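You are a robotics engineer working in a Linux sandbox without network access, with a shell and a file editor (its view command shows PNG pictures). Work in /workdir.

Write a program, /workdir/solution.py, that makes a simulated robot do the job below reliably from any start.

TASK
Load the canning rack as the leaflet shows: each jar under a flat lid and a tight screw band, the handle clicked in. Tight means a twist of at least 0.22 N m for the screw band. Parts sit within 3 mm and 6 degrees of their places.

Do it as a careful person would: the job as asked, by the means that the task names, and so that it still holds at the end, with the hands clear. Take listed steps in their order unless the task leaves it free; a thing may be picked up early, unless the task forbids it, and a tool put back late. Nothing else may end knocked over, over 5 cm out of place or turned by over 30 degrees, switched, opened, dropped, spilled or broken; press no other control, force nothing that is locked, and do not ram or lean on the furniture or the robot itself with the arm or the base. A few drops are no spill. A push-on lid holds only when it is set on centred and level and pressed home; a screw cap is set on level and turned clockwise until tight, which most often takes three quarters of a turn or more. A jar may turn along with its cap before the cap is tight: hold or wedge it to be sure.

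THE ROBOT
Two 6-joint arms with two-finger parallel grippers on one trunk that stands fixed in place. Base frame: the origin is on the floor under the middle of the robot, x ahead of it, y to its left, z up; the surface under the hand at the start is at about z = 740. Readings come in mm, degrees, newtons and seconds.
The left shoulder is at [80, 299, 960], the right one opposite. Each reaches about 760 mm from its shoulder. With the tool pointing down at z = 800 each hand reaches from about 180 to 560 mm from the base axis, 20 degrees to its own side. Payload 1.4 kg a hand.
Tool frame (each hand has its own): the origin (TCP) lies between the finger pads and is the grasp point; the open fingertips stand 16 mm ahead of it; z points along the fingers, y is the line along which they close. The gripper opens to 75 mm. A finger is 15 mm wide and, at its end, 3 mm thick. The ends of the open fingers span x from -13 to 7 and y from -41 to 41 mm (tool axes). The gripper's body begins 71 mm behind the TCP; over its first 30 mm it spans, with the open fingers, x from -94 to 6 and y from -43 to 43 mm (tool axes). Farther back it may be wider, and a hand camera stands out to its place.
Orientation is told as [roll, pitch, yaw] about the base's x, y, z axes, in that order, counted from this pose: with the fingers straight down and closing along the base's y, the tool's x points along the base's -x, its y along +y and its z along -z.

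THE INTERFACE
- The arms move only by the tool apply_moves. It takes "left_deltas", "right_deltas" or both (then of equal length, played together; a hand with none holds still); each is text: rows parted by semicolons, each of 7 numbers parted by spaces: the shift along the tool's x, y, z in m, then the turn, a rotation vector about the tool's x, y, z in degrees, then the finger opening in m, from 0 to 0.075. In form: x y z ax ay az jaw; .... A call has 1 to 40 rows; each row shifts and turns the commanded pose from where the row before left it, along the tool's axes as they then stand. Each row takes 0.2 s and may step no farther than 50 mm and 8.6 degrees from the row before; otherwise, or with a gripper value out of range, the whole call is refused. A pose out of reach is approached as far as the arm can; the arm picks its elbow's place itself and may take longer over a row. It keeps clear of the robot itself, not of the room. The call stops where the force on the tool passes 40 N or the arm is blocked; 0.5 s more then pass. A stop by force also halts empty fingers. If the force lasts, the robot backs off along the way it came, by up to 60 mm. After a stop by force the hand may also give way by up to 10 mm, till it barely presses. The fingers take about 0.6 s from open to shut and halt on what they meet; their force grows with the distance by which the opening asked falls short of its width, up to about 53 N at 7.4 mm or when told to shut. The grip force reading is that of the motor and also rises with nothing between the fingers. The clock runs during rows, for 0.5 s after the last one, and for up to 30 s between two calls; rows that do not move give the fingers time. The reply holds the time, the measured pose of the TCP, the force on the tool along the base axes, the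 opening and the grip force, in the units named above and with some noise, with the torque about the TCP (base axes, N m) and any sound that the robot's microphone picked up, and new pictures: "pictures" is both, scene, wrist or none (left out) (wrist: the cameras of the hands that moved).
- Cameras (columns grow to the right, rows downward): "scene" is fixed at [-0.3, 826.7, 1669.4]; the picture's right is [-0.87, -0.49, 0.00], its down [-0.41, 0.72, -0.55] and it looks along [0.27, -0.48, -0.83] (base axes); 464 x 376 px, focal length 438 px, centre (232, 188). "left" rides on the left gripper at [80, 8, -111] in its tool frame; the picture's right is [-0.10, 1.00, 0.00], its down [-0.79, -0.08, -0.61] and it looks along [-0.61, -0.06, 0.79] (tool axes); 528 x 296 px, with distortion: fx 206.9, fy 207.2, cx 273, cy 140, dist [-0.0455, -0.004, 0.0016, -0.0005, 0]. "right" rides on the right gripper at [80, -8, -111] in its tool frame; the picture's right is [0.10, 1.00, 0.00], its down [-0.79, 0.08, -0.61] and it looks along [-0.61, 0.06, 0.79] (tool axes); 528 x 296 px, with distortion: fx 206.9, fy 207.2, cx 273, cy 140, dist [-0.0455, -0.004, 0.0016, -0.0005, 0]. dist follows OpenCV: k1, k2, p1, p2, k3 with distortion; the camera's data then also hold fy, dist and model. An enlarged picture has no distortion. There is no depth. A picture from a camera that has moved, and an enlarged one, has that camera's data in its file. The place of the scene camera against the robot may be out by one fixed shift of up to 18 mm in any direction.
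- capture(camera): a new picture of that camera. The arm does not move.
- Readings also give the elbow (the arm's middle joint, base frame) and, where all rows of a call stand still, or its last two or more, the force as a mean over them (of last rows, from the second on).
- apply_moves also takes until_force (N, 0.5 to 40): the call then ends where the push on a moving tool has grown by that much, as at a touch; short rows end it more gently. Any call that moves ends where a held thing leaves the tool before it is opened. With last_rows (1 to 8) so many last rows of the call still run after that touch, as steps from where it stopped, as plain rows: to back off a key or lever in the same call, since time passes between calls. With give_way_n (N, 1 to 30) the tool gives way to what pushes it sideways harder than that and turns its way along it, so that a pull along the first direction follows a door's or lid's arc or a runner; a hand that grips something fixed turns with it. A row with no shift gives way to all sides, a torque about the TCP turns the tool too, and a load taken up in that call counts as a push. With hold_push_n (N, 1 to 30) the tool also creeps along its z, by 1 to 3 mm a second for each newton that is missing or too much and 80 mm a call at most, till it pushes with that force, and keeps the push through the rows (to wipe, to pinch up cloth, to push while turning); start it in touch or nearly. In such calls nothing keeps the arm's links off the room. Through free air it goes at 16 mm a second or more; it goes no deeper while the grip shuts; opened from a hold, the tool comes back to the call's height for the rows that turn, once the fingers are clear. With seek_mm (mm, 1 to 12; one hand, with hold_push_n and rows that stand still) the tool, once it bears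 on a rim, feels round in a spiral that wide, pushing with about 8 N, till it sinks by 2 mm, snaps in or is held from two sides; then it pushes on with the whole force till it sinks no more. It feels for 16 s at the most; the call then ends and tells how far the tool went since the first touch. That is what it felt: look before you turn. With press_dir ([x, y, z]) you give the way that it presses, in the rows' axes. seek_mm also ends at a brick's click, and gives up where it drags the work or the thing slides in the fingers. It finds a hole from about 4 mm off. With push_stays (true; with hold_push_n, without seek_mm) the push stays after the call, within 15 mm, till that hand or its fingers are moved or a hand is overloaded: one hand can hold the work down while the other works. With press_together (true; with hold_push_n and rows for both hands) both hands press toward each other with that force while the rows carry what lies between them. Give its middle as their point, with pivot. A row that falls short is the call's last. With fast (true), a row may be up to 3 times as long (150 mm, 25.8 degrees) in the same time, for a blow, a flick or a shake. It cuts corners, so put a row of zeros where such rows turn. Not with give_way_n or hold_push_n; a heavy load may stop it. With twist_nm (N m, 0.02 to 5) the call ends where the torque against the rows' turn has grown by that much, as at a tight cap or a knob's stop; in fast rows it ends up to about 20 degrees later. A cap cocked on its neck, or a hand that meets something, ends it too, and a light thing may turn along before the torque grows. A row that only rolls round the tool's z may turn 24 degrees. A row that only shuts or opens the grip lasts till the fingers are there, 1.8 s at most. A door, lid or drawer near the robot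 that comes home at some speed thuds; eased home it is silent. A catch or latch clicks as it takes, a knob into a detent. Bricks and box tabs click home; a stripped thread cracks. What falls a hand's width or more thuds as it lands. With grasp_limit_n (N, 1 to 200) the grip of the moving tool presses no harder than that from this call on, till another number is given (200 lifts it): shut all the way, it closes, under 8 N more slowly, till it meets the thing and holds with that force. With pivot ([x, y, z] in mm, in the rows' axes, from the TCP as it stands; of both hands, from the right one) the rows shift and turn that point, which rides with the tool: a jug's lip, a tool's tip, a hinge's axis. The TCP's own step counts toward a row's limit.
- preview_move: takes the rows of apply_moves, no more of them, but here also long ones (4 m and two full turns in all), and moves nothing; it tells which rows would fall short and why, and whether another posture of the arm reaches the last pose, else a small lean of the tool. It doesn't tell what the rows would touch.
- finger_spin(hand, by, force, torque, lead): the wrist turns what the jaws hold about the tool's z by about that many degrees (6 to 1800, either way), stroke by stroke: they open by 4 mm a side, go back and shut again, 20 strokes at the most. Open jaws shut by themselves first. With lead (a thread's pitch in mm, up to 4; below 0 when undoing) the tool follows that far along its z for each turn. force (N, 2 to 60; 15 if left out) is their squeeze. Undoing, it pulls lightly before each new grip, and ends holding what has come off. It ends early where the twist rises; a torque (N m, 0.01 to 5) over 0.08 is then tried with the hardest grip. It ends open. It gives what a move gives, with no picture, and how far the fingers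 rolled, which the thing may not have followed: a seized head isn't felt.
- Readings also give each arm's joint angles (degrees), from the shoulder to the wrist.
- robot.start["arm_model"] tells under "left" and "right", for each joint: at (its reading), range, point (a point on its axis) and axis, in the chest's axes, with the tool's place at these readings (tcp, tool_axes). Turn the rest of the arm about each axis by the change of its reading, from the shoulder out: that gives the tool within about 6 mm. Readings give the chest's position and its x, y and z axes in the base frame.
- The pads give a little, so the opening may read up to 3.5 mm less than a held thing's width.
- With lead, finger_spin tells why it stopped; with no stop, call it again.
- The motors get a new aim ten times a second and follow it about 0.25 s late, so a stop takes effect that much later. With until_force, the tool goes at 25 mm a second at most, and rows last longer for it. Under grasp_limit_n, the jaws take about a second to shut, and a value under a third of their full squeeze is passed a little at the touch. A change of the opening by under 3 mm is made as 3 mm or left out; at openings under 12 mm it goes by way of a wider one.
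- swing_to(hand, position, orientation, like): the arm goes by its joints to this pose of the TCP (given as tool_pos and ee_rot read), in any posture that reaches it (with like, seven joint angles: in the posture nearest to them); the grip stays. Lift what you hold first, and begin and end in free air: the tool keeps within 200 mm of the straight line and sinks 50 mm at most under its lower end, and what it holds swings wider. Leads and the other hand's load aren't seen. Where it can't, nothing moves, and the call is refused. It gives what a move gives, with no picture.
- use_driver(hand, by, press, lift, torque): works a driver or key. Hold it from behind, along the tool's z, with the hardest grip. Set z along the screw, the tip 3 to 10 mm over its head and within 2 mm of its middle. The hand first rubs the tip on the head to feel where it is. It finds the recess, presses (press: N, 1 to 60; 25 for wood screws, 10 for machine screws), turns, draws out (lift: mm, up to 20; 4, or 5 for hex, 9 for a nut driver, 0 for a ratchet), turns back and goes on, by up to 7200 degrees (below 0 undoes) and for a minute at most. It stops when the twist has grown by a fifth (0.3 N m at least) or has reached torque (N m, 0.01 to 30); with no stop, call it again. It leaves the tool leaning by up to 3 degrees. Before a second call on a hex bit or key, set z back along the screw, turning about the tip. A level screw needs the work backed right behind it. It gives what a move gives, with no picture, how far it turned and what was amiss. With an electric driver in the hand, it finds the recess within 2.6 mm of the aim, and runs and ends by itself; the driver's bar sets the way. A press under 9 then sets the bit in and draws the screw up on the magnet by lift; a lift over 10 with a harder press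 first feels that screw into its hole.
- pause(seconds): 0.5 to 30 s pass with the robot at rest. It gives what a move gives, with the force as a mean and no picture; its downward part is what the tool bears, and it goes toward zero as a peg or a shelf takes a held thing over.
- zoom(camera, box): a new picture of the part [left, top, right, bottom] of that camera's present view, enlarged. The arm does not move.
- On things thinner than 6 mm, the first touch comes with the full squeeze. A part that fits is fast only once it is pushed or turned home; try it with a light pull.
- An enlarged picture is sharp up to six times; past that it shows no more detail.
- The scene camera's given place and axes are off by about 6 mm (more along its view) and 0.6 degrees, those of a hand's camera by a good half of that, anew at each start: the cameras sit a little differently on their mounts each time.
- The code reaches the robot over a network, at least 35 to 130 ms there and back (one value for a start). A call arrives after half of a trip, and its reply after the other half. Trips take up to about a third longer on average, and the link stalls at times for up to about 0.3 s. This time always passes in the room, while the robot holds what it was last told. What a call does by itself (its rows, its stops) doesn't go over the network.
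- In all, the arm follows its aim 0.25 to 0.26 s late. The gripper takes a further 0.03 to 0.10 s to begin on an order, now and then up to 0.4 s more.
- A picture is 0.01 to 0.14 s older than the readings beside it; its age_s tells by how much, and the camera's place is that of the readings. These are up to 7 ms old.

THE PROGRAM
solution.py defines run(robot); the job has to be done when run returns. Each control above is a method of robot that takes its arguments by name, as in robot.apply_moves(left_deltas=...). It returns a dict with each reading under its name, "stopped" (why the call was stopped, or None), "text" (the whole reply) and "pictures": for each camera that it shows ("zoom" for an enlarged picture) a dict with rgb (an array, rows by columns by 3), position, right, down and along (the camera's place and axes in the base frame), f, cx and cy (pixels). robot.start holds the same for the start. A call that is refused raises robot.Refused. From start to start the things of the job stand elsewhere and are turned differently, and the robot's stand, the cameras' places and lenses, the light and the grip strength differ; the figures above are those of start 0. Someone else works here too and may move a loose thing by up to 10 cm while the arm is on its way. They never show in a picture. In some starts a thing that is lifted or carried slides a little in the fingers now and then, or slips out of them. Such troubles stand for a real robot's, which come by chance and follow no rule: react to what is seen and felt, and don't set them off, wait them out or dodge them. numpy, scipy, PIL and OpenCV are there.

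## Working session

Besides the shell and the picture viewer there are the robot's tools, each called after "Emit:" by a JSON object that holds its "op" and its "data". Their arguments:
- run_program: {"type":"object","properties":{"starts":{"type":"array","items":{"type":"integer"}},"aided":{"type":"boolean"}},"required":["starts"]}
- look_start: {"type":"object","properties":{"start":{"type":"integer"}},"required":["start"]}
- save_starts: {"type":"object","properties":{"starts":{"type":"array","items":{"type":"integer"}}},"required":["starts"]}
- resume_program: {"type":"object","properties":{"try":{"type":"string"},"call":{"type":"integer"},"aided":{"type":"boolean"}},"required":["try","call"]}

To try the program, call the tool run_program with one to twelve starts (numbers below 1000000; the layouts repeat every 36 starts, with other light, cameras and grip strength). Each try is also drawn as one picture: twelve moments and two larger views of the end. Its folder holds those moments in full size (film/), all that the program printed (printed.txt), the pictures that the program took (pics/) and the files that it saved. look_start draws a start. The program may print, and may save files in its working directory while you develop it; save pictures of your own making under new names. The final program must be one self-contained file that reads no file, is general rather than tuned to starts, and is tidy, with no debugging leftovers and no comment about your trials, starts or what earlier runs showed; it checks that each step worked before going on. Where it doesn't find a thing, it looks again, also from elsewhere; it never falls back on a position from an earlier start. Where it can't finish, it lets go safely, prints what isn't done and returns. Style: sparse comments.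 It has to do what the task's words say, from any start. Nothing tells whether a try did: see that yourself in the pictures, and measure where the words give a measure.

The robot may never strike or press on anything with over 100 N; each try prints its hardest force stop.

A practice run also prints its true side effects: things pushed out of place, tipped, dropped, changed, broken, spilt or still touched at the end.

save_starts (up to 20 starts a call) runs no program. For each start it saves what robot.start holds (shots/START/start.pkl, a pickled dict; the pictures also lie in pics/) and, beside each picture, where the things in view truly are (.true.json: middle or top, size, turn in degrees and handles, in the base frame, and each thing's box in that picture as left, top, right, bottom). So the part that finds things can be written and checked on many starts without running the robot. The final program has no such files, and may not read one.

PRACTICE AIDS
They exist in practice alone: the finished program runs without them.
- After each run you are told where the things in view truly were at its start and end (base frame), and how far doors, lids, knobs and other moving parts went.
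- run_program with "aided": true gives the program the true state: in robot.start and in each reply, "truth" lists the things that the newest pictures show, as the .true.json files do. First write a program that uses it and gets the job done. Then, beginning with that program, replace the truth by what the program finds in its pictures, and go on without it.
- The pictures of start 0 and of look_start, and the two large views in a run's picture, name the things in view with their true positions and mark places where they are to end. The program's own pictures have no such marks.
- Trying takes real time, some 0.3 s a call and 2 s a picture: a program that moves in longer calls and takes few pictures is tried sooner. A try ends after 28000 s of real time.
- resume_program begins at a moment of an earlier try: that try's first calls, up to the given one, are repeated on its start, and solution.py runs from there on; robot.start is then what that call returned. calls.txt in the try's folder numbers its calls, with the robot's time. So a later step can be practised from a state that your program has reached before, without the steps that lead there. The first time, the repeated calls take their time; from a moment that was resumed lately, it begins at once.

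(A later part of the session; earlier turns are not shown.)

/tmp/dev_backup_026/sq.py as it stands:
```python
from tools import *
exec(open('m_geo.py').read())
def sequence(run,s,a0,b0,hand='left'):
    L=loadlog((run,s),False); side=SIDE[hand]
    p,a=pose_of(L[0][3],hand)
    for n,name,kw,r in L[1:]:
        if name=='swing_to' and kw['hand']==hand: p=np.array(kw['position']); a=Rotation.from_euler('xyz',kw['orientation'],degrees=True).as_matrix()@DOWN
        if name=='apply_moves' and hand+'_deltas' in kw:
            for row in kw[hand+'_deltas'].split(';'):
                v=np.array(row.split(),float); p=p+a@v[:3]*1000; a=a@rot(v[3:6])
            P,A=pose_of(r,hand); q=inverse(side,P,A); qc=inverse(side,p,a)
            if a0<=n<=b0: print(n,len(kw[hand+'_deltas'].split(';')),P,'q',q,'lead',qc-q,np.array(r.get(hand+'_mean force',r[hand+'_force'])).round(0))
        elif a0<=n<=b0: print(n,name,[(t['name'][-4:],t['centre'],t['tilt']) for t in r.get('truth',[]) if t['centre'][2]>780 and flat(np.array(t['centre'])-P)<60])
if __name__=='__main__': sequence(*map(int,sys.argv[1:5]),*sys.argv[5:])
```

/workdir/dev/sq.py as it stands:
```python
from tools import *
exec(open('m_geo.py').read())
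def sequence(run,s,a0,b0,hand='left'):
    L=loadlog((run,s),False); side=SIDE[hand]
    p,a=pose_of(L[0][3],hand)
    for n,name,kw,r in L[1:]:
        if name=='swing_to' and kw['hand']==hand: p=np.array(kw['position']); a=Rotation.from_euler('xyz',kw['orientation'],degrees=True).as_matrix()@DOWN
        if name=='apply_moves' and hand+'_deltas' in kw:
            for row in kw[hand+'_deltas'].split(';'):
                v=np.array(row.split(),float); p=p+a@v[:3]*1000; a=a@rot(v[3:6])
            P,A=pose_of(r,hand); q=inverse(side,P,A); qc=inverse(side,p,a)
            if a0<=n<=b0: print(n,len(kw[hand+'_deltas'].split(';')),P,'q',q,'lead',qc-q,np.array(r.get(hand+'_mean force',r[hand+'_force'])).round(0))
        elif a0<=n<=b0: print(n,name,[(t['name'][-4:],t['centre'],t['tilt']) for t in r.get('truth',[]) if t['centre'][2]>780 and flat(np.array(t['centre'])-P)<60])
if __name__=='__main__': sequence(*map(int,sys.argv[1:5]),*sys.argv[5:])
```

Emit:
{"op": "run_program", "data": {"starts": [2,4,7,9,12,13,16,17,18,3,8,11], "aided": true}}

```text
start 2: the program ran to its end; ended at 1404 s after 1077 calls; force stops 0; side effects: none; picture: runs/027_start2/film.png
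truly, at the start (base frame, mm): canning rack middle [579.0, 256.0, 759.0], turned 96.0 degrees; filled jelly jar middle [380.0, 559.0, 787.0], turned -67.0 degrees; flat jar lid middle [368.0, 30.0, 770.0], turned 180.0 degrees; filled jelly jar middle [509.0, 549.0, 787.0], turned -74.0 degrees; flat jar lid middle [368.0, -60.0, 770.0], turned 180.0 degrees; filled jelly jar middle [383.0, 461.0, 787.0], turned -80.0 degrees; flat jar lid middle [368.0, -150.0, 770.0], turned 180.0 degrees; filled jelly jar middle [559.0, 662.0, 787.0], turned -119.0 degrees; flat jar lid middle [452.0, 30.0, 770.0], turned 180.0 degrees; filled jelly jar middle [454.0, 639.0, 787.0], turned 2.0 degrees; flat jar lid middle [452.0, -60.0, 770.0], turned 180.0 degrees; filled jelly jar middle [520.0, 446.0, 787.0], turned -121.0 degrees; flat jar lid middle [452.0, -150.0, 770.0], turned 180.0 degrees; screw band middle [412.0, 36.0, 757.0], turned 41.0 degrees; screw band middle [516.0, -29.0, 757.0], turned -95.0 degrees; screw band middle [407.0, -143.0, 757.0], turned 140.0 degrees
truly, at the end (base frame, mm): canning rack middle [579.0, 256.0, 759.0], turned 96.0 degrees; filled jelly jar middle [512.0, 205.0, 784.0], turned -117.0 degrees; flat jar lid middle [572.0, 341.0, 821.0], turned -165.0 degrees; filled jelly jar middle [649.0, 307.0, 784.0], turned -102.0 degrees; flat jar lid middle [511.0, 204.0, 821.0], turned -142.0 degrees; filled jelly jar middle [503.0, 290.0, 784.0], turned -108.0 degrees; flat jar lid middle [503.0, 291.0, 821.0], turned -170.0 degrees; filled jelly jar middle [656.0, 222.0, 784.0], turned 36.0 degrees; flat jar lid middle [590.0, 171.0, 821.0], turned -174.0 degrees; filled jelly jar middle [572.0, 341.0, 784.0], turned -36.0 degrees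; flat jar lid middle [649.0, 307.0, 821.0], turned -137.0 degrees; filled jelly jar middle [589.0, 172.0, 784.0], turned -152.0 degrees; flat jar lid middle [655.0, 222.0, 821.0], turned 58.0 degrees; screw band middle [412.0, 36.0, 757.0], turned 41.0 degrees; screw band middle [516.0, -29.0, 757.0], turned -95.0 degrees; screw band middle [407.0, -143.0, 757.0], turned 140.0 degrees
Not done, as the left arm stopped: stopped in row 3 (left hand): the arm was blocked; the commanded pose is now the measured one. Still left: 6 bands to screw tight, the handle to click in.

start 4: the program ran to its end; ended at 1241 s after 919 calls; force stops 0; side effects: none; picture: runs/027_start4/film.png
truly, at the start (base frame, mm): canning rack middle [415.0, 196.0, 759.0], turned -81.0 degrees; filled jelly jar middle [315.0, 696.0, 767.0], turned 4.0 degrees; flat jar lid middle [318.0, -20.0, 770.0], turned 180.0 degrees; filled jelly jar middle [349.0, 505.0, 787.0], turned -129.0 degrees; flat jar lid middle [318.0, -110.0, 770.0], turned 180.0 degrees; filled jelly jar middle [349.0, 396.0, 787.0], turned 150.0 degrees; flat jar lid middle [318.0, -200.0, 770.0], turned 180.0 degrees; filled jelly jar middle [481.0, 610.0, 787.0], turned -18.0 degrees; flat jar lid middle [402.0, -20.0, 770.0], turned 180.0 degrees; filled jelly jar middle [449.0, 506.0, 787.0], turned 21.0 degrees; flat jar lid middle [402.0, -110.0, 770.0], turned 180.0 degrees; filled jelly jar middle [450.0, 416.0, 787.0], turned 71.0 degrees; flat jar lid middle [402.0, -200.0, 770.0], turned 180.0 degrees; screw band middle [490.0, -2.0, 757.0], turned -53.0 degrees; screw band middle [456.0, -94.0, 757.0], turned 103.0 degrees; screw band middle [471.0, -205.0, 757.0], turned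 -7.0 degrees
truly, at the end (base frame, mm): canning rack middle [415.0, 196.0, 759.0], turned -81.0 degrees; filled jelly jar middle [336.0, 228.0, 784.0], turned -77.0 degrees; flat jar lid middle [336.0, 227.0, 821.0], turned -28.0 degrees; filled jelly jar middle [400.0, 278.0, 784.0], turned -56.0 degrees; flat jar lid middle [400.0, 277.0, 821.0], turned -13.0 degrees; filled jelly jar middle [350.0, 143.0, 784.0], turned -162.0 degrees; flat jar lid middle [482.0, 248.0, 821.0], turned 1.0 degrees; filled jelly jar middle [493.0, 165.0, 784.0], turned 33.0 degrees; flat jar lid middle [350.0, 143.0, 821.0], turned -73.0 degrees; filled jelly jar middle [482.0, 248.0, 784.0], turned 104.0 degrees; flat jar lid middle [430.0, 113.0, 821.0], turned -73.0 degrees; filled jelly jar middle [429.0, 113.0, 784.0], turned 140.0 degrees; flat jar lid middle [492.0, 165.0, 821.0], turned 10.0 degrees; screw band middle [400.0, 278.0, 818.0], turned 69.0 degrees; screw band middle [429.0, 113.0, 818.0], turned -149.0 degrees; screw band middle [482.0, 248.0, 818.0], turned 148.0 degrees

start 7: the program ran to its end; ended at 1723 s after 1295 calls; force stops 0; side effects: none; picture: runs/027_start7/film.png
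truly, at the start (base frame, mm): canning rack middle [531.0, 248.0, 759.0], turned 7.0 degrees; filled jelly jar middle [340.0, 646.0, 787.0], turned 35.0 degrees; flat jar lid middle [368.0, 30.0, 770.0], turned 180.0 degrees; filled jelly jar middle [354.0, 547.0, 787.0], turned 80.0 degrees; flat jar lid middle [368.0, -60.0, 770.0], turned 180.0 degrees; filled jelly jar middle [578.0, 674.0, 787.0], turned -116.0 degrees; flat jar lid middle [368.0, -150.0, 770.0], turned 180.0 degrees; filled jelly jar middle [440.0, 683.0, 787.0], turned -59.0 degrees; flat jar lid middle [452.0, 30.0, 770.0], turned 180.0 degrees; filled jelly jar middle [394.0, 451.0, 787.0], turned -154.0 degrees; flat jar lid middle [452.0, -60.0, 770.0], turned 180.0 degrees; filled jelly jar middle [484.0, 537.0, 787.0], turned -119.0 degrees; flat jar lid middle [452.0, -150.0, 770.0], turned 180.0 degrees; screw band middle [546.0, 13.0, 757.0], turned 80.0 degrees; screw band middle [551.0, -107.0, 757.0], turned 7.0 degrees; screw band middle [458.0, -98.0, 757.0], turned 31.0 degrees
truly, at the end (base frame, mm): canning rack middle [530.0, 248.0, 759.0], turned 6.0 degrees; filled jelly jar middle [497.0, 172.0, 784.0], turned 70.0 degrees; flat jar lid middle [448.0, 239.0, 821.0], turned -26.0 degrees; filled jelly jar middle [480.0, 315.0, 784.0], turned 154.0 degrees; flat jar lid middle [480.0, 315.0, 821.0], turned -18.0 degrees; filled jelly jar middle [616.0, 256.0, 784.0], turned -107.0 degrees; flat jar lid middle [582.0, 179.0, 821.0], turned 57.0 degrees; filled jelly jar middle [582.0, 179.0, 784.0], turned 80.0 degrees; flat jar lid middle [497.0, 172.0, 821.0], turned -59.0 degrees; filled jelly jar middle [448.0, 239.0, 784.0], turned -81.0 degrees; flat jar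 lid middle [566.0, 325.0, 821.0], turned -49.0 degrees; filled jelly jar middle [566.0, 325.0, 784.0], turned -77.0 degrees; flat jar lid middle [615.0, 256.0, 821.0], turned -72.0 degrees; screw band middle [566.0, 325.0, 818.0], turned 179.0 degrees; screw band middle [616.0, 256.0, 818.0], turned 86.0 degrees; screw band middle [497.0, 172.0, 818.0], turned 156.0 degrees

start 9: the program ran to its end; ended at 1100 s after 810 calls; force stops 0; side effects: none; picture: runs/027_start9/film.png
truly, at the start (base frame, mm): canning rack middle [435.0, 257.0, 759.0], turned 88.0 degrees; filled jelly jar middle [362.0, 687.0, 787.0], turned -71.0 degrees; flat jar lid middle [312.0, 36.0, 770.0], turned 176.0 degrees; filled jelly jar middle [324.0, 588.0, 787.0], turned 58.0 degrees; flat jar lid middle [306.0, -54.0, 770.0], turned 176.0 degrees; filled jelly jar middle [327.0, 456.0, 787.0], turned 58.0 degrees; flat jar lid middle [301.0, -144.0, 770.0], turned 176.0 degrees; filled jelly jar middle [514.0, 659.0, 787.0], turned 54.0 degrees; flat jar lid middle [396.0, 30.0, 770.0], turned 176.0 degrees; filled jelly jar middle [506.0, 549.0, 787.0], turned 19.0 degrees; flat jar lid middle [390.0, -60.0, 770.0], turned 176.0 degrees; filled jelly jar middle [440.0, 460.0, 787.0], turned 70.0 degrees; flat jar lid middle [384.0, -149.0, 770.0], turned 176.0 degrees; screw band middle [480.0, 25.0, 757.0], turned 176.0 degrees; screw band middle [474.0, -65.0, 757.0], turned 176.0 degrees; screw band middle [342.0, -145.0, 757.0], turned 173.0 degrees
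truly, at the end (base frame, mm): canning rack middle [434.0, 257.0, 759.0], turned 88.0 degrees; filled jelly jar middle [433.0, 172.0, 784.0], turned -30.0 degrees; flat jar lid middle [364.0, 300.0, 821.0], turned -45.0 degrees; filled jelly jar middle [360.0, 215.0, 784.0], turned 110.0 degrees; flat jar lid middle [360.0, 215.0, 821.0], turned -30.0 degrees; filled jelly jar middle [364.0, 300.0, 784.0], turned 121.0 degrees; flat jar lid middle [510.0, 295.0, 821.0], turned -45.0 degrees; filled jelly jar middle [506.0, 214.0, 784.0], turned 115.0 degrees; flat jar lid middle [437.0, 340.0, 821.0], turned -35.0 degrees; filled jelly jar middle [509.0, 295.0, 784.0], turned 112.0 degrees; flat jar lid middle [433.0, 172.0, 821.0], turned -43.0 degrees; filled jelly jar middle [437.0, 340.0, 784.0], turned 159.0 degrees; flat jar lid middle [506.0, 214.0, 821.0], turned -48.0 degrees; screw band middle [437.0, 340.0, 818.0], turned -48.0 degrees; screw band middle [509.0, 295.0, 818.0], turned -29.0 degrees; screw band middle [433.0, 172.0, 818.0], turned -58.0 degrees

start 12: the program ran to its end; ended at 1216 s after 852 calls; force stops 0; side effects: none; picture: runs/027_start12/film.png
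truly, at the start (base frame, mm): canning rack middle [470.0, 189.0, 759.0], turned -168.0 degrees; filled jelly jar middle [394.0, 623.0, 787.0], turned -178.0 degrees; flat jar lid middle [368.0, -20.0, 770.0], turned 180.0 degrees; filled jelly jar middle [393.0, 499.0, 787.0], turned -127.0 degrees; flat jar lid middle [368.0, -110.0, 770.0], turned 180.0 degrees; filled jelly jar middle [398.0, 410.0, 787.0], turned -77.0 degrees; flat jar lid middle [368.0, -200.0, 770.0], turned 180.0 degrees; filled jelly jar middle [487.0, 595.0, 787.0], turned -27.0 degrees; flat jar lid middle [452.0, -20.0, 770.0], turned 180.0 degrees; filled jelly jar middle [520.0, 507.0, 787.0], turned 93.0 degrees; flat jar lid middle [452.0, -110.0, 770.0], turned 180.0 degrees; filled jelly jar middle [498.0, 416.0, 787.0], turned 73.0 degrees; flat jar lid middle [452.0, -200.0, 770.0], turned 180.0 degrees; screw band middle [509.0, -7.0, 757.0], turned 106.0 degrees; screw band middle [612.0, -3.0, 757.0], turned 76.0 degrees; screw band middle [517.0, -169.0, 757.0], turned 175.0 degrees
truly, at the end (base frame, mm): canning rack middle [470.0, 189.0, 759.0], turned -168.0 degrees; filled jelly jar middle [495.0, 269.0, 784.0], turned -101.0 degrees; flat jar lid middle [388.0, 172.0, 821.0], turned -45.0 degrees; filled jelly jar middle [414.0, 251.0, 784.0], turned -56.0 degrees; flat jar lid middle [445.0, 110.0, 821.0], turned -51.0 degrees; filled jelly jar middle [388.0, 172.0, 784.0], turned -6.0 degrees; flat jar lid middle [526.0, 128.0, 821.0], turned -53.0 degrees; filled jelly jar middle [553.0, 209.0, 784.0], turned 17.0 degrees; flat jar lid middle [414.0, 250.0, 821.0], turned -56.0 degrees; filled jelly jar middle [526.0, 127.0, 784.0], turned 141.0 degrees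; flat jar lid middle [495.0, 269.0, 821.0], turned -14.0 degrees; filled jelly jar middle [445.0, 110.0, 784.0], turned 138.0 degrees; flat jar lid middle [553.0, 209.0, 821.0], turned -71.0 degrees; screw band middle [495.0, 269.0, 818.0], turned -121.0 degrees; screw band middle [526.0, 127.0, 818.0], turned 154.0 degrees; screw band middle [553.0, 209.0, 818.0], turned -97.0 degrees

start 13: the program ran to its end; ended at 1113 s after 819 calls; force stops 0; side effects: none; picture: runs/027_start13/film.png
truly, at the start (base frame, mm): canning rack middle [343.0, 194.0, 759.0], turned 165.0 degrees; filled jelly jar middle [261.0, 614.0, 787.0], turned -80.0 degrees; flat jar lid middle [268.0, -20.0, 770.0], turned 180.0 degrees; filled jelly jar middle [263.0, 503.0, 787.0], turned 156.0 degrees; flat jar lid middle [268.0, -110.0, 770.0], turned 180.0 degrees; filled jelly jar middle [306.0, 413.0, 787.0], turned -78.0 degrees; flat jar lid middle [268.0, -200.0, 770.0], turned 180.0 degrees; filled jelly jar middle [369.0, 593.0, 787.0], turned 128.0 degrees; flat jar lid middle [352.0, -20.0, 770.0], turned 180.0 degrees; filled jelly jar middle [403.0, 507.0, 787.0], turned 22.0 degrees; flat jar lid middle [352.0, -110.0, 770.0], turned 180.0 degrees; filled jelly jar middle [406.0, 417.0, 787.0], turned 72.0 degrees; flat jar lid middle [352.0, -200.0, 770.0], turned 180.0 degrees; screw band middle [276.0, -154.0, 757.0], turned 117.0 degrees; screw band middle [411.0, -132.0, 757.0], turned -26.0 degrees; screw band middle [401.0, -18.0, 757.0], turned 12.0 degrees
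truly, at the end (base frame, mm): canning rack middle [343.0, 194.0, 759.0], turned 165.0 degrees; filled jelly jar middle [402.0, 253.0, 784.0], turned -35.0 degrees; flat jar lid middle [320.0, 275.0, 821.0], turned -19.0 degrees; filled jelly jar middle [320.0, 275.0, 784.0], turned -146.0 degrees; flat jar lid middle [402.0, 254.0, 821.0], turned -14.0 degrees; filled jelly jar middle [261.0, 218.0, 784.0], turned -37.0 degrees; flat jar lid middle [262.0, 218.0, 821.0], turned 59.0 degrees; filled jelly jar middle [424.0, 173.0, 784.0], turned 178.0 degrees; flat jar lid middle [284.0, 135.0, 821.0], turned -103.0 degrees; filled jelly jar middle [364.0, 114.0, 784.0], turned 56.0 degrees; flat jar lid middle [364.0, 113.0, 821.0], turned -62.0 degrees; filled jelly jar middle [284.0, 135.0, 784.0], turned 114.0 degrees; flat jar lid middle [423.0, 174.0, 821.0], turned -29.0 degrees; screw band middle [402.0, 253.0, 818.0], turned -82.0 degrees; screw band middle [364.0, 114.0, 818.0], turned 83.0 degrees; screw band middle [284.0, 135.0, 818.0], turned 105.0 degrees

start 16: the program ran to its end; ended at 593 s after 460 calls; force stops 0; side effects: none; picture: runs/027_start16/film.png
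truly, at the start (base frame, mm): canning rack middle [515.0, 195.0, 759.0], turned -90.0 degrees; filled jelly jar middle [365.0, 681.0, 768.0], turned -6.0 degrees; flat jar lid middle [368.0, -20.0, 770.0], turned 180.0 degrees; filled jelly jar middle [348.0, 552.0, 787.0], turned 73.0 degrees; flat jar lid middle [368.0, -110.0, 770.0], turned 180.0 degrees; filled jelly jar middle [386.0, 395.0, 787.0], turned -167.0 degrees; flat jar lid middle [368.0, -200.0, 770.0], turned 180.0 degrees; filled jelly jar middle [505.0, 613.0, 787.0], turned 159.0 degrees; flat jar lid middle [452.0, -20.0, 770.0], turned 180.0 degrees; filled jelly jar middle [481.0, 483.0, 787.0], turned 17.0 degrees; flat jar lid middle [452.0, -110.0, 770.0], turned 180.0 degrees; filled jelly jar middle [476.0, 393.0, 787.0], turned 67.0 degrees; flat jar lid middle [452.0, -200.0, 770.0], turned 180.0 degrees; screw band middle [540.0, -86.0, 757.0], turned -3.0 degrees; screw band middle [448.0, -154.0, 757.0], turned 60.0 degrees; screw band middle [456.0, 22.0, 757.0], turned 151.0 degrees
truly, at the end (base frame, mm): canning rack middle [515.0, 195.0, 759.0], turned -90.0 degrees; filled jelly jar middle [443.0, 152.0, 784.0], turned 125.0 degrees; flat jar lid middle [368.0, -20.0, 770.0], turned 180.0 degrees; filled jelly jar middle [517.0, 109.0, 784.0], turned -5.0 degrees; flat jar lid middle [368.0, -110.0, 770.0], turned 180.0 degrees; filled jelly jar middle [517.0, 280.0, 784.0], turned 170.0 degrees; flat jar lid middle [368.0, -200.0, 770.0], turned 180.0 degrees; filled jelly jar middle [590.0, 152.0, 784.0], turned 108.0 degrees; flat jar lid middle [452.0, -20.0, 770.0], turned 180.0 degrees; filled jelly jar middle [685.0, 225.0, 777.0], turned 178.0 degrees;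 flat jar lid middle [452.0, -110.0, 770.0], turned 180.0 degrees; filled jelly jar middle [588.0, 235.0, 784.0], turned 47.0 degrees; flat jar lid middle [452.0, -200.0, 770.0], turned 180.0 degrees; screw band middle [540.0, -86.0, 757.0], turned -3.0 degrees; screw band middle [448.0, -154.0, 757.0], turned 60.0 degrees; screw band middle [456.0, 22.0, 757.0], turned 151.0 degrees
Not done, as the lying jar is out of reach. Still left: 1 jars to load, 6 lids to set on, 6 bands to screw tight, the handle to click in.

start 17: the program crashed; ended at 2280 s after 1700 calls; force stops 0; side effects: rack handle is still touched; picture: runs/027_start17/film.png
truly, at the start (base frame, mm): canning rack middle [385.0, 292.0, 759.0], turned -79.0 degrees; filled jelly jar middle [290.0, 690.0, 787.0], turned 180.0 degrees; flat jar lid middle [244.0, 80.0, 770.0], turned 180.0 degrees; filled jelly jar middle [290.0, 600.0, 787.0], turned -130.0 degrees; flat jar lid middle [244.0, -10.0, 770.0], turned 180.0 degrees; filled jelly jar middle [298.0, 491.0, 787.0], turned 119.0 degrees; flat jar lid middle [244.0, -100.0, 770.0], turned 180.0 degrees; filled jelly jar middle [377.0, 723.0, 787.0], turned 174.0 degrees; flat jar lid middle [328.0, 80.0, 770.0], turned 180.0 degrees; filled jelly jar middle [451.0, 577.0, 787.0], turned -21.0 degrees; flat jar lid middle [328.0, -10.0, 770.0], turned 180.0 degrees; filled jelly jar middle [410.0, 486.0, 787.0], turned 73.0 degrees; flat jar lid middle [328.0, -100.0, 770.0], turned 180.0 degrees; screw band middle [403.0, 99.0, 757.0], turned -9.0 degrees; screw band middle [375.0, -95.0, 757.0], turned 129.0 degrees; screw band middle [255.0, -54.0, 757.0], turned -2.0 degrees
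truly, at the end (base frame, mm): canning rack middle [385.0, 292.0, 759.0], turned -79.0 degrees; filled jelly jar middle [402.0, 210.0, 784.0], turned -158.0 degrees; flat jar lid middle [322.0, 234.0, 821.0], turned -21.0 degrees; filled jelly jar middle [322.0, 234.0, 784.0], turned -70.0 degrees; flat jar lid middle [402.0, 210.0, 821.0], turned -55.0 degrees; filled jelly jar middle [305.0, 317.0, 784.0], turned -171.0 degrees; flat jar lid middle [305.0, 317.0, 821.0], turned -6.0 degrees; filled jelly jar middle [465.0, 263.0, 784.0], turned -111.0 degrees; flat jar lid middle [369.0, 372.0, 821.0], turned -32.0 degrees; filled jelly jar middle [449.0, 346.0, 784.0], turned 64.0 degrees; flat jar lid middle [449.0, 346.0, 821.0], turned -10.0 degrees; filled jelly jar middle [369.0, 373.0, 784.0], turned 122.0 degrees; flat jar lid middle [465.0, 263.0, 821.0], turned -40.0 degrees; screw band middle [305.0, 317.0, 818.0], turned 123.0 degrees; screw band middle [369.0, 373.0, 818.0], turned -91.0 degrees; screw band middle [322.0, 234.0, 818.0], turned -180.0 degrees
call budget

start 18: the program ran to its end; ended at 1130 s after 827 calls; force stops 0; side effects: none; picture: runs/027_start18/film.png
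truly, at the start (base frame, mm): canning rack middle [532.0, 245.0, 759.0], turned 6.0 degrees; filled jelly jar middle [404.0, 686.0, 787.0], turned 166.0 degrees; flat jar lid middle [371.0, 41.0, 770.0], turned 177.0 degrees; filled jelly jar middle [356.0, 574.0, 787.0], turned -168.0 degrees; flat jar lid middle [366.0, -49.0, 770.0], turned 177.0 degrees; filled jelly jar middle [348.0, 448.0, 787.0], turned -138.0 degrees; flat jar lid middle [362.0, -139.0, 770.0], turned 177.0 degrees; filled jelly jar middle [557.0, 740.0, 768.0], turned 177.0 degrees; flat jar lid middle [454.0, 37.0, 770.0], turned 177.0 degrees; filled jelly jar middle [490.0, 550.0, 787.0], turned 20.0 degrees; flat jar lid middle [450.0, -53.0, 770.0], turned 177.0 degrees; filled jelly jar middle [536.0, 452.0, 787.0], turned -14.0 degrees; flat jar lid middle [446.0, -143.0, 770.0], turned 177.0 degrees; screw band middle [502.0, 65.0, 757.0], turned 0.0 degrees; screw band middle [529.0, -37.0, 757.0], turned -72.0 degrees; screw band middle [416.0, 34.0, 757.0], turned -109.0 degrees
truly, at the end (base frame, mm): canning rack middle [531.0, 245.0, 759.0], turned 6.0 degrees; filled jelly jar middle [616.0, 256.0, 784.0], turned 85.0 degrees; flat jar lid middle [448.0, 235.0, 821.0], turned -168.0 degrees; filled jelly jar middle [499.0, 169.0, 784.0], turned -116.0 degrees; flat jar lid middle [480.0, 314.0, 822.0], turned -135.0 degrees; filled jelly jar middle [483.0, 314.0, 784.0], turned -164.0 degrees; flat jar lid middle [584.0, 176.0, 821.0], turned 26.0 degrees; filled jelly jar middle [449.0, 235.0, 784.0], turned -130.0 degrees; flat jar lid middle [498.0, 169.0, 821.0], turned -78.0 degrees; filled jelly jar middle [567.0, 323.0, 784.0], turned 126.0 degrees; flat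 jar lid middle [567.0, 323.0, 821.0], turned -19.0 degrees; filled jelly jar middle [584.0, 176.0, 784.0], turned 136.0 degrees; flat jar lid middle [615.0, 256.0, 821.0], turned -163.0 degrees; screw band middle [567.0, 323.0, 818.0], turned 127.0 degrees; screw band middle [584.0, 176.0, 818.0], turned 110.0 degrees; screw band middle [499.0, 169.0, 818.0], turned -2.0 degrees
Not done, as the steps do not hold. Still left: 2 bands to screw tight, the handle to click in.

start 3: the program ran to its end; ended at 838 s after 967 calls; force stops 0; side effects: none; picture: runs/027_start3/film.png
truly, at the start (base frame, mm): canning rack middle [413.0, 254.0, 759.0], turned 89.0 degrees; filled jelly jar middle [242.0, 687.0, 787.0], turned -59.0 degrees; flat jar lid middle [218.0, 30.0, 770.0], turned 180.0 degrees; filled jelly jar middle [230.0, 567.0, 787.0], turned -16.0 degrees; flat jar lid middle [218.0, -60.0, 770.0], turned 180.0 degrees; filled jelly jar middle [306.0, 448.0, 787.0], turned 4.0 degrees; flat jar lid middle [218.0, -150.0, 770.0], turned 180.0 degrees; filled jelly jar middle [458.0, 651.0, 787.0], turned 84.0 degrees; flat jar lid middle [302.0, 30.0, 770.0], turned 180.0 degrees; filled jelly jar middle [360.0, 552.0, 787.0], turned 17.0 degrees; flat jar lid middle [302.0, -60.0, 770.0], turned 180.0 degrees; filled jelly jar middle [392.0, 461.0, 787.0], turned 175.0 degrees; flat jar lid middle [302.0, -150.0, 770.0], turned 180.0 degrees; screw band middle [350.0, 27.0, 757.0], turned 80.0 degrees; screw band middle [386.0, -60.0, 757.0], turned 180.0 degrees; screw band middle [403.0, -137.0, 757.0], turned -2.0 degrees
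truly, at the end (base frame, mm): canning rack middle [413.0, 254.0, 759.0], turned 89.0 degrees; filled jelly jar middle [489.0, 295.0, 784.0], turned -124.0 degrees; flat jar lid middle [218.0, 30.0, 770.0], turned 180.0 degrees; filled jelly jar middle [340.0, 212.0, 784.0], turned -92.0 degrees; flat jar lid middle [218.0, -60.0, 770.0], turned 180.0 degrees; filled jelly jar middle [342.0, 298.0, 784.0], turned -28.0 degrees; flat jar lid middle [218.0, -150.0, 770.0], turned 180.0 degrees; filled jelly jar middle [487.0, 209.0, 784.0], turned 27.0 degrees; flat jar lid middle [412.0, 169.0, 821.0], turned 177.0 degrees; filled jelly jar middle [412.0, 169.0, 784.0], turned -28.0 degrees; flat jar lid middle [490.0, 295.0, 821.0], turned -125.0 degrees; filled jelly jar middle [416.0, 339.0, 784.0], turned 126.0 degrees; flat jar lid middle [487.0, 209.0, 821.0], turned -131.0 degrees; screw band middle [350.0, 27.0, 757.0], turned 80.0 degrees; screw band middle [386.0, -60.0, 757.0], turned 180.0 degrees; screw band middle [403.0, -137.0, 757.0], turned -2.0 degrees
Not done, as the fingers do not get round the lid. Still left: 3 lids to set on, 6 bands to screw tight, the handle to click in.

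start 8: the program ran to its end; ended at 1213 s after 862 calls; force stops 0; side effects: none; picture: runs/027_start8/film.png
truly, at the start (base frame, mm): canning rack middle [479.0, 287.0, 759.0], turned 90.0 degrees; filled jelly jar middle [369.0, 701.0, 787.0], turned -107.0 degrees; flat jar lid middle [348.0, 73.0, 770.0], turned -180.0 degrees; filled jelly jar middle [355.0, 585.0, 787.0], turned 71.0 degrees; flat jar lid middle [348.0, -17.0, 770.0], turned -180.0 degrees; filled jelly jar middle [353.0, 487.0, 787.0], turned -61.0 degrees; flat jar lid middle [349.0, -107.0, 770.0], turned -180.0 degrees; filled jelly jar middle [574.0, 696.0, 787.0], turned -98.0 degrees; flat jar lid middle [432.0, 73.0, 770.0], turned -180.0 degrees; filled jelly jar middle [545.0, 592.0, 787.0], turned -150.0 degrees; flat jar lid middle [432.0, -17.0, 770.0], turned -180.0 degrees; filled jelly jar middle [448.0, 533.0, 787.0], turned 26.0 degrees; flat jar lid middle [433.0, -107.0, 770.0], turned -180.0 degrees; screw band middle [531.0, -101.0, 757.0], turned 52.0 degrees; screw band middle [516.0, -16.0, 757.0], turned -180.0 degrees; screw band middle [387.0, -23.0, 757.0], turned -139.0 degrees
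truly, at the end (base frame, mm): canning rack middle [478.0, 287.0, 759.0], turned 90.0 degrees; filled jelly jar middle [478.0, 204.0, 784.0], turned -71.0 degrees; flat jar lid middle [405.0, 329.0, 821.0], turned -37.0 degrees; filled jelly jar middle [403.0, 246.0, 784.0], turned 144.0 degrees; flat jar lid middle [403.0, 245.0, 821.0], turned -47.0 degrees; filled jelly jar middle [405.0, 329.0, 784.0], turned 11.0 degrees; flat jar lid middle [551.0, 330.0, 821.0], turned 0.0 degrees; filled jelly jar middle [553.0, 245.0, 784.0], turned -24.0 degrees; flat jar lid middle [479.0, 370.0, 821.0], turned -37.0 degrees; filled jelly jar middle [551.0, 331.0, 784.0], turned -59.0 degrees; flat jar lid middle [478.0, 204.0, 821.0], turned -78.0 degrees; filled jelly jar middle [478.0, 371.0, 784.0], turned 108.0 degrees; flat jar lid middle [553.0, 245.0, 821.0], turned -30.0 degrees; screw band middle [553.0, 245.0, 818.0], turned -162.0 degrees; screw band middle [551.0, 331.0, 818.0], turned -32.0 degrees; screw band middle [478.0, 204.0, 818.0], turned -27.0 degrees

start 11: the program ran to its end; ended at 1054 s after 788 calls; force stops 0; side effects: none; picture: runs/027_start11/film.png
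truly, at the start (base frame, mm): canning rack middle [397.0, 315.0, 759.0], turned -87.0 degrees; filled jelly jar middle [258.0, 728.0, 787.0], turned 145.0 degrees; flat jar lid middle [271.0, 91.0, 770.0], turned 179.0 degrees; filled jelly jar middle [247.0, 607.0, 787.0], turned -119.0 degrees; flat jar lid middle [268.0, 1.0, 770.0], turned 179.0 degrees; filled jelly jar middle [300.0, 512.0, 787.0], turned -77.0 degrees; flat jar lid middle [266.0, -89.0, 770.0], turned 179.0 degrees; filled jelly jar middle [426.0, 707.0, 787.0], turned 159.0 degrees; flat jar lid middle [355.0, 89.0, 770.0], turned 179.0 degrees; filled jelly jar middle [395.0, 607.0, 787.0], turned 23.0 degrees; flat jar lid middle [352.0, -1.0, 770.0], turned 179.0 degrees; filled jelly jar middle [399.0, 517.0, 787.0], turned 73.0 degrees; flat jar lid middle [350.0, -91.0, 770.0], turned 179.0 degrees; screw band middle [439.0, 87.0, 757.0], turned 179.0 degrees; screw band middle [398.0, -10.0, 757.0], turned -74.0 degrees; screw band middle [434.0, -93.0, 757.0], turned 179.0 degrees
truly, at the end (base frame, mm): canning rack middle [397.0, 315.0, 759.0], turned -87.0 degrees; filled jelly jar middle [468.0, 359.0, 784.0], turned -146.0 degrees; flat jar lid middle [322.0, 352.0, 821.0], turned -11.0 degrees; filled jelly jar middle [327.0, 269.0, 784.0], turned -59.0 degrees; flat jar lid middle [392.0, 398.0, 821.0], turned -12.0 degrees; filled jelly jar middle [322.0, 352.0, 784.0], turned 2.0 degrees; flat jar lid middle [468.0, 359.0, 821.0], turned 13.0 degrees; filled jelly jar middle [472.0, 278.0, 784.0], turned -145.0 degrees; flat jar lid middle [326.0, 269.0, 821.0], turned -26.0 degrees; filled jelly jar middle [403.0, 231.0, 784.0], turned 73.0 degrees; flat jar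 lid middle [403.0, 231.0, 821.0], turned -65.0 degrees; filled jelly jar middle [392.0, 398.0, 784.0], turned 155.0 degrees; flat jar lid middle [471.0, 278.0, 821.0], turned -26.0 degrees; screw band middle [327.0, 269.0, 818.0], turned -42.0 degrees; screw band middle [392.0, 398.0, 818.0], turned 54.0 degrees; screw band middle [468.0, 359.0, 818.0], turned -11.0 degrees
```

```bash
cd /workdir/runs; for s in 2 3 4 7 8 9 11 12 13 16 17 18; do echo "== $s: $(grep -c TROUBLE 027_start$s/notes.txt) troubles; $(tail -1 027_start$s/notes.txt | cut -c1-80)"; grep -E "TROUBLE" 027_start$s/notes.txt | cut -d' ' -f3- | cut -c1-110 | sort | uniq -c | sort -rn | head -6; grep -c "refused" 027_start$s/notes.txt; done
```

```text
== 2: 9 troubles; 1077 1404s end (3 3 3 3 3 4) False
      9 TROUBLE the left arm stopped: stopped in row 3 (left hand): the arm was blocked; the commanded pose is now the
0
== 3: 9 troubles; 967 838s end (3 1 1 1 3 3) False
      8 TROUBLE the fingers do not get round the lid
      1 TROUBLE the left arm stopped: stopped in row 4 (left hand): the held thing left the tool; the commanded pose i
64
== 4: 1 troubles; 919 1241s end (5 5 5 5 5 5) True
      1 TROUBLE the left arm stopped: stopped in row 1 (left hand): the held thing left the tool; the commanded pose i
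0
== 7: 1 troubles; 1295 1723s end (5 5 5 5 5 5) True
      1 TROUBLE the band does not go down its thread
0
== 8: 0 troubles; 862 1213s end (5 5 5 5 5 5) True
0
== 9: 0 troubles; 810 1100s end (5 5 5 5 5 5) True
0
== 11: 0 troubles; 788 1054s end (5 5 5 5 5 5) True
0
== 12: 0 troubles; 852 1216s end (5 5 5 5 5 5) True
0
== 13: 0 troubles; 819 1113s end (5 5 5 5 5 5) True
0
== 16: 10 troubles; 460 593s end (1 1 0 1 1 1) False
      8 TROUBLE the lying jar is out of reach
      1 TROUBLE the left arm stopped: stopped in row 4 (left hand): the held thing left the tool; the commanded pose i
      1 TROUBLE the jar has slipped out
0
== 17: 4 troubles; 1696 2274s push 8 [-60.9 3.0 -42.1] False
      3 TROUBLE the handle does not go into its socket
      1 TROUBLE the left arm stopped: stopped in row 4 (left hand): the held thing left the tool; the commanded pose i
0
== 18: 3 troubles; 827 1130s end (5 5 3 3 5 5) False
      3 TROUBLE the fingers missed the jar
0
```

```bash
cd /workdir/runs; for s in 2; do grep -vE "identify|travel" 027_start$s/notes.txt | awk '/TROUBLE/{c++} c<2' | tail -75 | cut -c1-260; done
```

```text
365 471s band height -1.79 4.84
368 475s regrip [0.18 0.50 -1.00]
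370 480s stroke [3.3 4.2 -3.4] [0.08 0.04 0.08]
375 486s band height -1.77 4.82
375 486s wedge plan 34 -1 25.00
380 492s regrip [-0.04 0.09 -0.34]
382 493s before (jar (655 221 784 131 0) band (516 -29 757 -95 0) rel 134.00 rack (579 256 759 96 0))
385 497s wedge -14.00 13.08 0.08 (jar (655 224 788 118 14) band (516 -29 757 -95 0) rel 147.00 rack (579 256 759 96 0))
392 505s regrip [-0.61 0.44 -0.35]
394 510s stroke [2.8 5.0 -3.3] [0.08 0.12 0.07]
399 517s band height -2.09 5.14
399 517s wedge plan 34 -1 25.00
404 522s regrip [1.25 -1.41 1.18]
406 524s before (jar (656 220 784 19 0) band (516 -29 757 -95 0) rel -114.00 rack (579 256 759 96 0))
409 527s wedge -14.00 12.96 0.12 (jar (655 224 788 7 13) band (516 -29 757 -95 0) rel -102.00 rack (579 256 759 96 0))
416 536s regrip [1.4 -0.7 2.2]
418 541s stroke [2.5 3.6 -3.0] [0.11 0.13 0.08]
423 547s band height -1.82 4.86
423 547s wedge plan 34 -1 25.00
426 551s regrip [0.6 -0.8 1.7]
428 552s before (jar (657 220 784 -94 0) band (516 -29 757 -95 0) rel -1.00 rack (579 256 759 96 0))
431 555s wedge -14.00 12.96 0.10 (jar (655 224 788 -107 13) band (516 -29 757 -95 0) rel 12.00 rack (579 256 759 96 0))
438 564s regrip [0.06 0.26 0.59]
440 569s stroke [1.7 5.2 -2.7] [0.19 0.02 0.11]
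445 576s band height -1.66 4.71
445 576s wedge plan 34 -1 25.00
449 581s regrip [0.32 0.53 -1.34]
451 582s before (jar (656 220 784 153 0) band (516 -29 757 -95 0) rel 112.00 rack (579 256 759 96 0))
454 585s wedge -14.00 12.95 0.11 (jar (655 224 788 141 13) band (516 -29 757 -95 0) rel 124.00 rack (579 256 759 96 0))
461 594s regrip [0.9 -0.3 1.6]
463 599s stroke [2.5 4.9 -2.8] [0.06 0.09 0.10]
468 606s band height -2.15 5.19
469 607s regrip [0.54 0.15 -0.85]
471 612s stroke [4.2 5.6 -3.3] [-0.08 -0.27 0.14]
476 619s band height -2.08 5.12
476 619s wedge plan 38 -1 25.00
479 623s regrip [0.18 0.62 1.05]
481 624s before (jar (656 220 784 -43 0) band (516 -29 757 -95 0) rel -52.00 rack (579 256 759 96 0))
484 628s wedge -14.00 13.05 0.13 (jar (655 224 788 -59 14) band (516 -29 757 -95 0) rel -36.00 rack (579 256 759 96 0))
491 636s regrip [0.14 0.25 1.02]
493 641s stroke [2.3 4.2 -3.5] [0.10 0.16 0.06]
498 648s band height -1.95 5.00
498 648s wedge plan 38 -1 25.00
499 650s regrip [-0.30 0.06 0.71]
501 651s before (jar (656 220 784 -159 0) band (516 -29 757 -95 0) rel 64.00 rack (579 256 759 96 0))
503 !! apply_moves stopped in row 3 (left hand): the arm was blocked; the commanded pose is now the measured one ['stopped in row 3 (left hand): the arm was blocked; the commanded pose is now the measured one']
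504 656s TROUBLE the left arm stopped: stopped in row 3 (left hand): the arm was blocked; the commanded pose is now the measured one
506 658s == 5 (3 3 3 3 3 4)
506 658s strokes 41 90.00
509 661s band height -1.69 0.00
514 666s regrip [1.5 -0.5 2.1]
516 672s stroke [2.3 0.6 -1.6] [0.03 0.15 0.07]
521 678s band height -2.13 0.45
521 678s regrip [0.65 -0.22 0.31]
523 683s stroke [3.8 2.2 -0.6] [0.04 0.17 0.09]
528 689s band height -1.98 0.30
528 689s wedge plan 38 -1 30.00
529 691s regrip [-0.61 0.09 0.48]
531 692s before (jar (655 221 784 11 0) band (516 -29 757 -95 0) rel -106.00 rack (579 256 759 96 0))
534 696s wedge -14.00 13.58 0.11 (jar (654 224 789 -1 15) band (516 -29 757 -95 0) rel -94.00 rack (579 256 759 96 0))
536 697s wedge -18.00 15.87 0.12 (jar (654 225 789 -4 17) band (516 -29 757 -95 0) rel -91.00 rack (579 256 759 96 0))
544 706s regrip [1.1 0.1 2.1]
546 711s stroke [3.2 2.7 -1.6] [0.03 0.15 0.10]
551 717s band height -2.34 0.66
551 717s wedge plan 34 -1 25.00
556 723s regrip [-0.02 -0.17 -1.42]
558 724s before (jar (656 220 784 -103 0) band (516 -29 757 -95 0) rel 8.00 rack (579 256 759 96 0))
561 728s wedge -14.00 13.01 0.12 (jar (654 224 788 -117 13) band (516 -29 757 -95 0) rel 22.00 rack (579 256 759 96 0))
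569 737s regrip [-0.05 -0.52 -0.76]
571 742s stroke [2.5 3.6 -1.9] [0.10 0.12 0.12]
576 749s band height -1.60 0.00
576 749s wedge plan 38 -1 25.00
577 751s regrip [-0.84 0.26 -0.46]
579 752s before (jar (656 220 784 146 0) band (516 -29 757 -95 0) rel 119.00 rack (579 256 759 96 0))
581 !! apply_moves stopped in row 3 (left hand): the arm was blocked; the commanded pose is now the measured one ['stopped in row 3 (left hand): the arm was blocked; the commanded pose is now the measured one']
```

```bash
cd /workdir/runs; grep -vE "identify" 027_start3/notes.txt | awk '/TROUBLE the fingers/{c++} c<1' | tail -40 | cut -c1-330; grep refused 027_start3/notes.txt | cut -d' ' -f3- | sort | uniq -c | sort -rn | head -5 | cut -c1-300
```

```text
266 !! apply_moves None ["left hand out of reach, approached as far as the arm can: row 1 (row 1: the arm would meet the robot's body; short by 21.0 mm and 0.0 degrees)"]
268 !! apply_moves None ["left hand out of reach, approached as far as the arm can: row 1 (row 1: the arm would meet the robot's body; short by 23.0 mm and 0.0 degrees)"]
270 !! apply_moves None ["left hand out of reach, approached as far as the arm can: row 1 (row 1: the arm would meet the robot's body; short by 17.0 mm and 1.0 degrees)"]
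272 !! apply_moves None ["left hand out of reach, approached as far as the arm can: row 1 (row 1: the arm would meet the robot's body; short by 19.0 mm and 1.0 degrees)"]
274 !! apply_moves None ["left hand out of reach, approached as far as the arm can: row 1 (row 1: the arm would meet the robot's body; short by 16.0 mm and 1.0 degrees)"]
276 !! apply_moves None ["left hand out of reach, approached as far as the arm can: row 1 (row 1: the arm would meet the robot's body; short by 17.0 mm and 1.0 degrees)"]
278 !! apply_moves None ["left hand out of reach, approached as far as the arm can: row 1 (row 1: the arm would meet the robot's body; short by 24.0 mm and 1.0 degrees)"]
280 !! apply_moves None ["left hand out of reach, approached as far as the arm can: row 1 (row 1: the arm would meet the robot's body; short by 20.0 mm and 1.0 degrees)"]
282 !! apply_moves None ["left hand out of reach, approached as far as the arm can: row 1 (row 1: the arm would meet the robot's body; short by 23.0 mm and 0.0 degrees)"]
283 343s at [3.0 -7.0 42.7] 118.40
284 !! apply_moves None ["left hand out of reach, approached as far as the arm can: row 1 (row 1: the arm would meet the robot's body; short by 23.0 mm and 1.0 degrees)"]
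286 !! apply_moves None ["left hand out of reach, approached as far as the arm can: row 1 (row 1: the arm would meet the robot's body; short by 22.0 mm and 1.0 degrees)"]
288 !! apply_moves None ["left hand out of reach, approached as far as the arm can: row 1 (row 1: the arm would meet the robot's body; short by 18.0 mm and 1.0 degrees)"]
290 !! apply_moves None ["left hand out of reach, approached as far as the arm can: row 1 (row 1: the arm would meet the robot's body; short by 24.0 mm and 1.0 degrees)"]
292 !! apply_moves None ["left hand out of reach, approached as far as the arm can: row 1 (row 1: the arm would meet the robot's body; short by 23.0 mm and 1.0 degrees)"]
294 !! apply_moves None ["left hand out of reach, approached as far as the arm can: row 1 (row 1: the arm would meet the robot's body; short by 25.0 mm and 1.0 degrees)"]
296 !! apply_moves None ["left hand out of reach, approached as far as the arm can: row 1 (row 1: the arm would meet the robot's body; short by 25.0 mm and 1.0 degrees)"]
298 !! apply_moves None ["left hand out of reach, approached as far as the arm can: row 1 (row 1: the arm would meet the robot's body; short by 19.0 mm and 1.0 degrees)"]
300 !! apply_moves None ["left hand out of reach, approached as far as the arm can: row 1 (row 1: the arm would meet the robot's body; short by 18.0 mm and 1.0 degrees)"]
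302 !! apply_moves None ["left hand out of reach, approached as far as the arm can: row 1 (row 1: the arm would meet the robot's body; short by 18.0 mm and 0.0 degrees)"]
304 !! apply_moves None ["left hand out of reach, approached as far as the arm can: row 1 (row 1: the arm would meet the robot's body; short by 23.0 mm and 0.0 degrees)"]
306 !! apply_moves None ["left hand out of reach, approached as far as the arm can: row 1 (row 1: the arm would meet the robot's body; short by 24.0 mm and 0.0 degrees)"]
308 !! apply_moves None ["left hand out of reach, approached as far as the arm can: row 1 (row 1: the arm would meet the robot's body; short by 23.0 mm and 0.0 degrees)"]
310 !! apply_moves None ["left hand out of reach, approached as far as the arm can: row 1 (row 1: the arm would meet the robot's body; short by 23.0 mm and 1.0 degrees)"]
311 365s at [3.0 -7.6 42.7] 118.27
312 !! apply_moves None ["left hand out of reach, approached as far as the arm can: row 1 (row 1: the arm would meet the robot's body; short by 24.0 mm and 1.0 degrees)"]
314 !! apply_moves None ["left hand out of reach, approached as far as the arm can: row 1 (row 1: the arm would meet the robot's body; short by 22.0 mm and 1.0 degrees)"]
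316 !! apply_moves None ["left hand out of reach, approached as far as the arm can: row 1 (row 1: the arm would meet the robot's body; short by 18.0 mm and 1.0 degrees)"]
318 !! apply_moves None ["left hand out of reach, approached as far as the arm can: row 1 (row 1: the arm would meet the robot's body; short by 23.0 mm and 1.0 degrees)"]
320 !! apply_moves None ["left hand out of reach, approached as far as the arm can: row 1 (row 1: the arm would meet the robot's body; short by 23.0 mm and 1.0 degrees)"]
322 !! apply_moves None ["left hand out of reach, approached as far as the arm can: row 1 (row 1: the arm would meet the robot's body; short by 21.0 mm and 1.0 degrees)"]
324 !! apply_moves None ["left hand out of reach, approached as far as the arm can: row 1 (row 1: the arm would meet the robot's body; short by 22.0 mm and 1.0 degrees)"]
326 !! apply_moves None ["left hand out of reach, approached as far as the arm can: row 1 (row 1: the arm would meet the robot's body; short by 18.0 mm and 1.0 degrees)"]
328 !! apply_moves None ["left hand out of reach, approached as far as the arm can: row 1 (row 1: the arm would meet the robot's body; short by 18.0 mm and 1.0 degrees)"]
330 !! apply_moves None ["left hand out of reach, approached as far as the arm can: row 1 (row 1: the arm would meet the robot's body; short by 16.0 mm and 1.0 degrees)"]
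332 !! apply_moves None ["left hand out of reach, approached as far as the arm can: row 1 (row 1: the arm would meet the robot's body; short by 23.0 mm and 0.0 degrees)"]
334 !! apply_moves None ["left hand out of reach, approached as far as the arm can: row 1 (row 1: the arm would meet the robot's body; short by 23.0 mm and 0.0 degrees)"]
336 !! apply_moves None ["left hand out of reach, approached as far as the arm can: row 1 (row 1: the arm would meet the robot's body; short by 24.0 mm and 1.0 degrees)"]
338 !! apply_moves None ["left hand out of reach, approached as far as the arm can: row 1 (row 1: the arm would meet the robot's body; short by 25.0 mm and 1.0 degrees)"]
339 386s at [2.7 -7.2 41.7] 118.39
     64 refused swing_to it found no way there; nothing moved
```

```bash
cd /workdir/runs; grep -vE "identify" 027_start3/notes.txt | awk '$1>=215 && $1<=266' | cut -c1-230; cd ../dev; python3 sq.py 27 3 236 258 | cut -c1-200; grep -l "robot's body\|meet the" ../runs/02[4-7]_start*/notes.txt
```

```text
215 273s hold [0.4 0.0 10.5] [0.1 -0.1 11.8] 1.02 [-0.6 -1.5 -0.0]
218 277s lid at 4.79 [0.25 0.35 0.36] 90.74
221 280s lid off [1.9 0.2 0.4] 0.23 (487 209 821 -131 0) (487 209 784 27 0)
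221 280s == 0 (1 1 1 1 1 3)
221 280s travel 1 29.18 24
224 284s pick left lid [301.8 -60.5 774.1] (0.00 -55.86 10)
226 286s at [-0.17 0.52 1.13] 86.83
227 288s width 46.40
228 289s travel 1 33.97 24
231 293s hold [0.3 0.0 10.1] [-0.6 -0.0 10.7] 1.00 [0.81 -0.10 0.00]
233 296s lid at 5.65 [-0.06 0.54 1.20] 86.51
236 298s lid off [1.9 0.9 0.7] 0.47 (490 295 821 -125 0) (489 295 784 -124 0)
236 298s == 4 (3 1 1 1 1 3)
236 298s travel 1 28.26 24
239 302s pick left lid [300.9 29.7 773.6] (4.50 -17.97 10)
242 306s at [-0.40 -0.67 0.69] 110.04
243 308s width 46.90
244 309s travel 1 34.40 24
247 312s hold [0.2 0.0 9.7] [0.0 -0.0 10.3] 1.01 [-0.92 0.60 -0.00]
249 314s lid at 6.04 [0.29 -0.68 1.23] 103.01
252 317s lid off [1.34 0.30 -0.28] 0.35 (412 169 821 177 0) (412 169 784 -28 0)
252 317s == 1 (3 1 1 1 3 3)
252 317s travel 1 28.72 24
253 !! apply_moves None ["left hand out of reach, approached as far as the arm can: row 10 (row 10: the arm would meet the robot's body; short by 17.0 mm and 1.0 degrees)"]
256 322s pick left lid [218.0 29.7 774.6] (2.25 -74.52 10)
257 !! apply_moves None ["left hand out of reach, approached as far as the arm can: row 1 (row 1: the arm would meet the robot's body; short by 12.0 mm and 0.0 degrees)"]
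259 !! apply_moves None ["left hand out of reach, approached as far as the arm can: row 2 (row 2: the arm would meet the robot's body; short by 16.0 mm and 0.0 degrees)"]
262 !! apply_moves None ["left hand out of reach, approached as far as the arm can: row 1 (row 1: the arm would meet the robot's body; short by 14.0 mm and 0.0 degrees)"]
264 !! apply_moves None ["left hand out of reach, approached as far as the arm can: row 1 (row 1: the arm would meet the robot's body; short by 21.0 mm and 0.0 degrees)"]
266 !! apply_moves None ["left hand out of reach, approached as far as the arm can: row 1 (row 1: the arm would meet the robot's body; short by 21.0 mm and 0.0 degrees)"]
236 zoom [(' jar', [489.0, 295.0, 784.0], 0), (' lid', [490.0, 295.0, 821.0], 0)]
237 12 [290.2  21.5 818.8] q [ 49.25  27.3  107.82  34.73  94.82  29.15] lead [ 0.1   0.85  0.33 -2.28  0.72  0.5 ] [ 0.  0. -0.]
238 swing_to []
239 zoom []
240 3 [294.7  16.  800.4] q [ 49.37  29.48 109.41  29.25  95.07  29.38] lead [ 0.03  1.11  0.7  -1.18  0.52  0.62] [0. 0. 1.]
241 3 [295.8  14.9 800.6] q [ 49.33  29.37 109.56  28.71  94.99  29.28] lead [ 0.04  0.11 -0.15  0.1   0.07  0.1 ] [ 0.  1. -0.]
242 4 [296.   14.6 786.2] q [ 49.3   31.52 110.04  26.42  95.01  29.68] lead [-0.06  0.84  0.95 -1.02  0.2   0.33] [-0. -0.  1.]
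243 1 [296.1  14.5 786.1] q [ 49.32  31.5  110.11  26.29  95.06  29.69] lead [-0.08  0.87  0.88 -0.88  0.15  0.32] [ 0. -1.  3.]
244 4 [298.2  14.  819.1] q [ 49.11  27.36 107.75  32.27  94.98  29.52] lead [-0.03 -1.42 -1.06  1.2   0.21  0.32] [ 0.  1. -2.]
245 8 [430.3 155.2 885.5] q [21.55 26.85 92.12 47.15 90.9   1.61] lead [-0.49  1.58 -1.42  1.03 -1.28 -2.55] [-2.  1.  0.]
246 swing_to [(' lid', [430.0, 164.0, 870.0], 1), (' jar', [412.0, 169.0, 784.0], 0)]
247 zoom [(' lid', [430.0, 164.0, 870.0], 1), (' jar', [412.0, 169.0, 784.0], 0)]
248 3 [408.1 162.1 846.2] q [ 22.15  26.07 102.76  38.47  91.17  -0.15] lead [ 0.38 -1.4   0.63 -1.74  0.86  0.27] [ 2. -0. -1.]
249 3 [413.1 160.1 839.9] q [ 22.14  26.98 103.01  36.41  91.19  -0.06] lead [ 0.39  0.81  1.15 -1.12  0.84  0.46] [1. 0. 1.]
250 1 [413.  160.  839.7] q [ 22.29  26.99 103.04  36.37  91.54   0.18] lead [ 0.24  0.8   1.11 -1.07  0.48  0.22] [-0.  0.  1.]
251 7 [413.4 160.3 875.7] q [22.22 23.87 98.83 43.5  91.53  0.12] lead [ 0.22 -1.37 -1.17  0.91  0.48  0.18] [-0.  0. -1.]
252 zoom [(' lid', [412.0, 169.0, 821.0], 0), (' jar', [412.0, 169.0, 784.0], 0)]
253 11 [208.9  13.6 865.7] q [ 63.12  12.78 116.32  36.95  87.72 -13.08] lead [ 0.08  6.44  4.86 -9.98 -0.5  -0.13] [0. 0. 1.]
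254 swing_to []
255 swing_to []
256 zoom []
257 6 [209.4  12.5 862.3] q [ 63.23  12.97 116.97  35.65  87.92 -13.04] lead [ -0.63   9.24   5.76 -13.24  -0.73   0.78] [-0. -1.  0.]
258 swing_to []
../runs/027_start3/notes.txt
```

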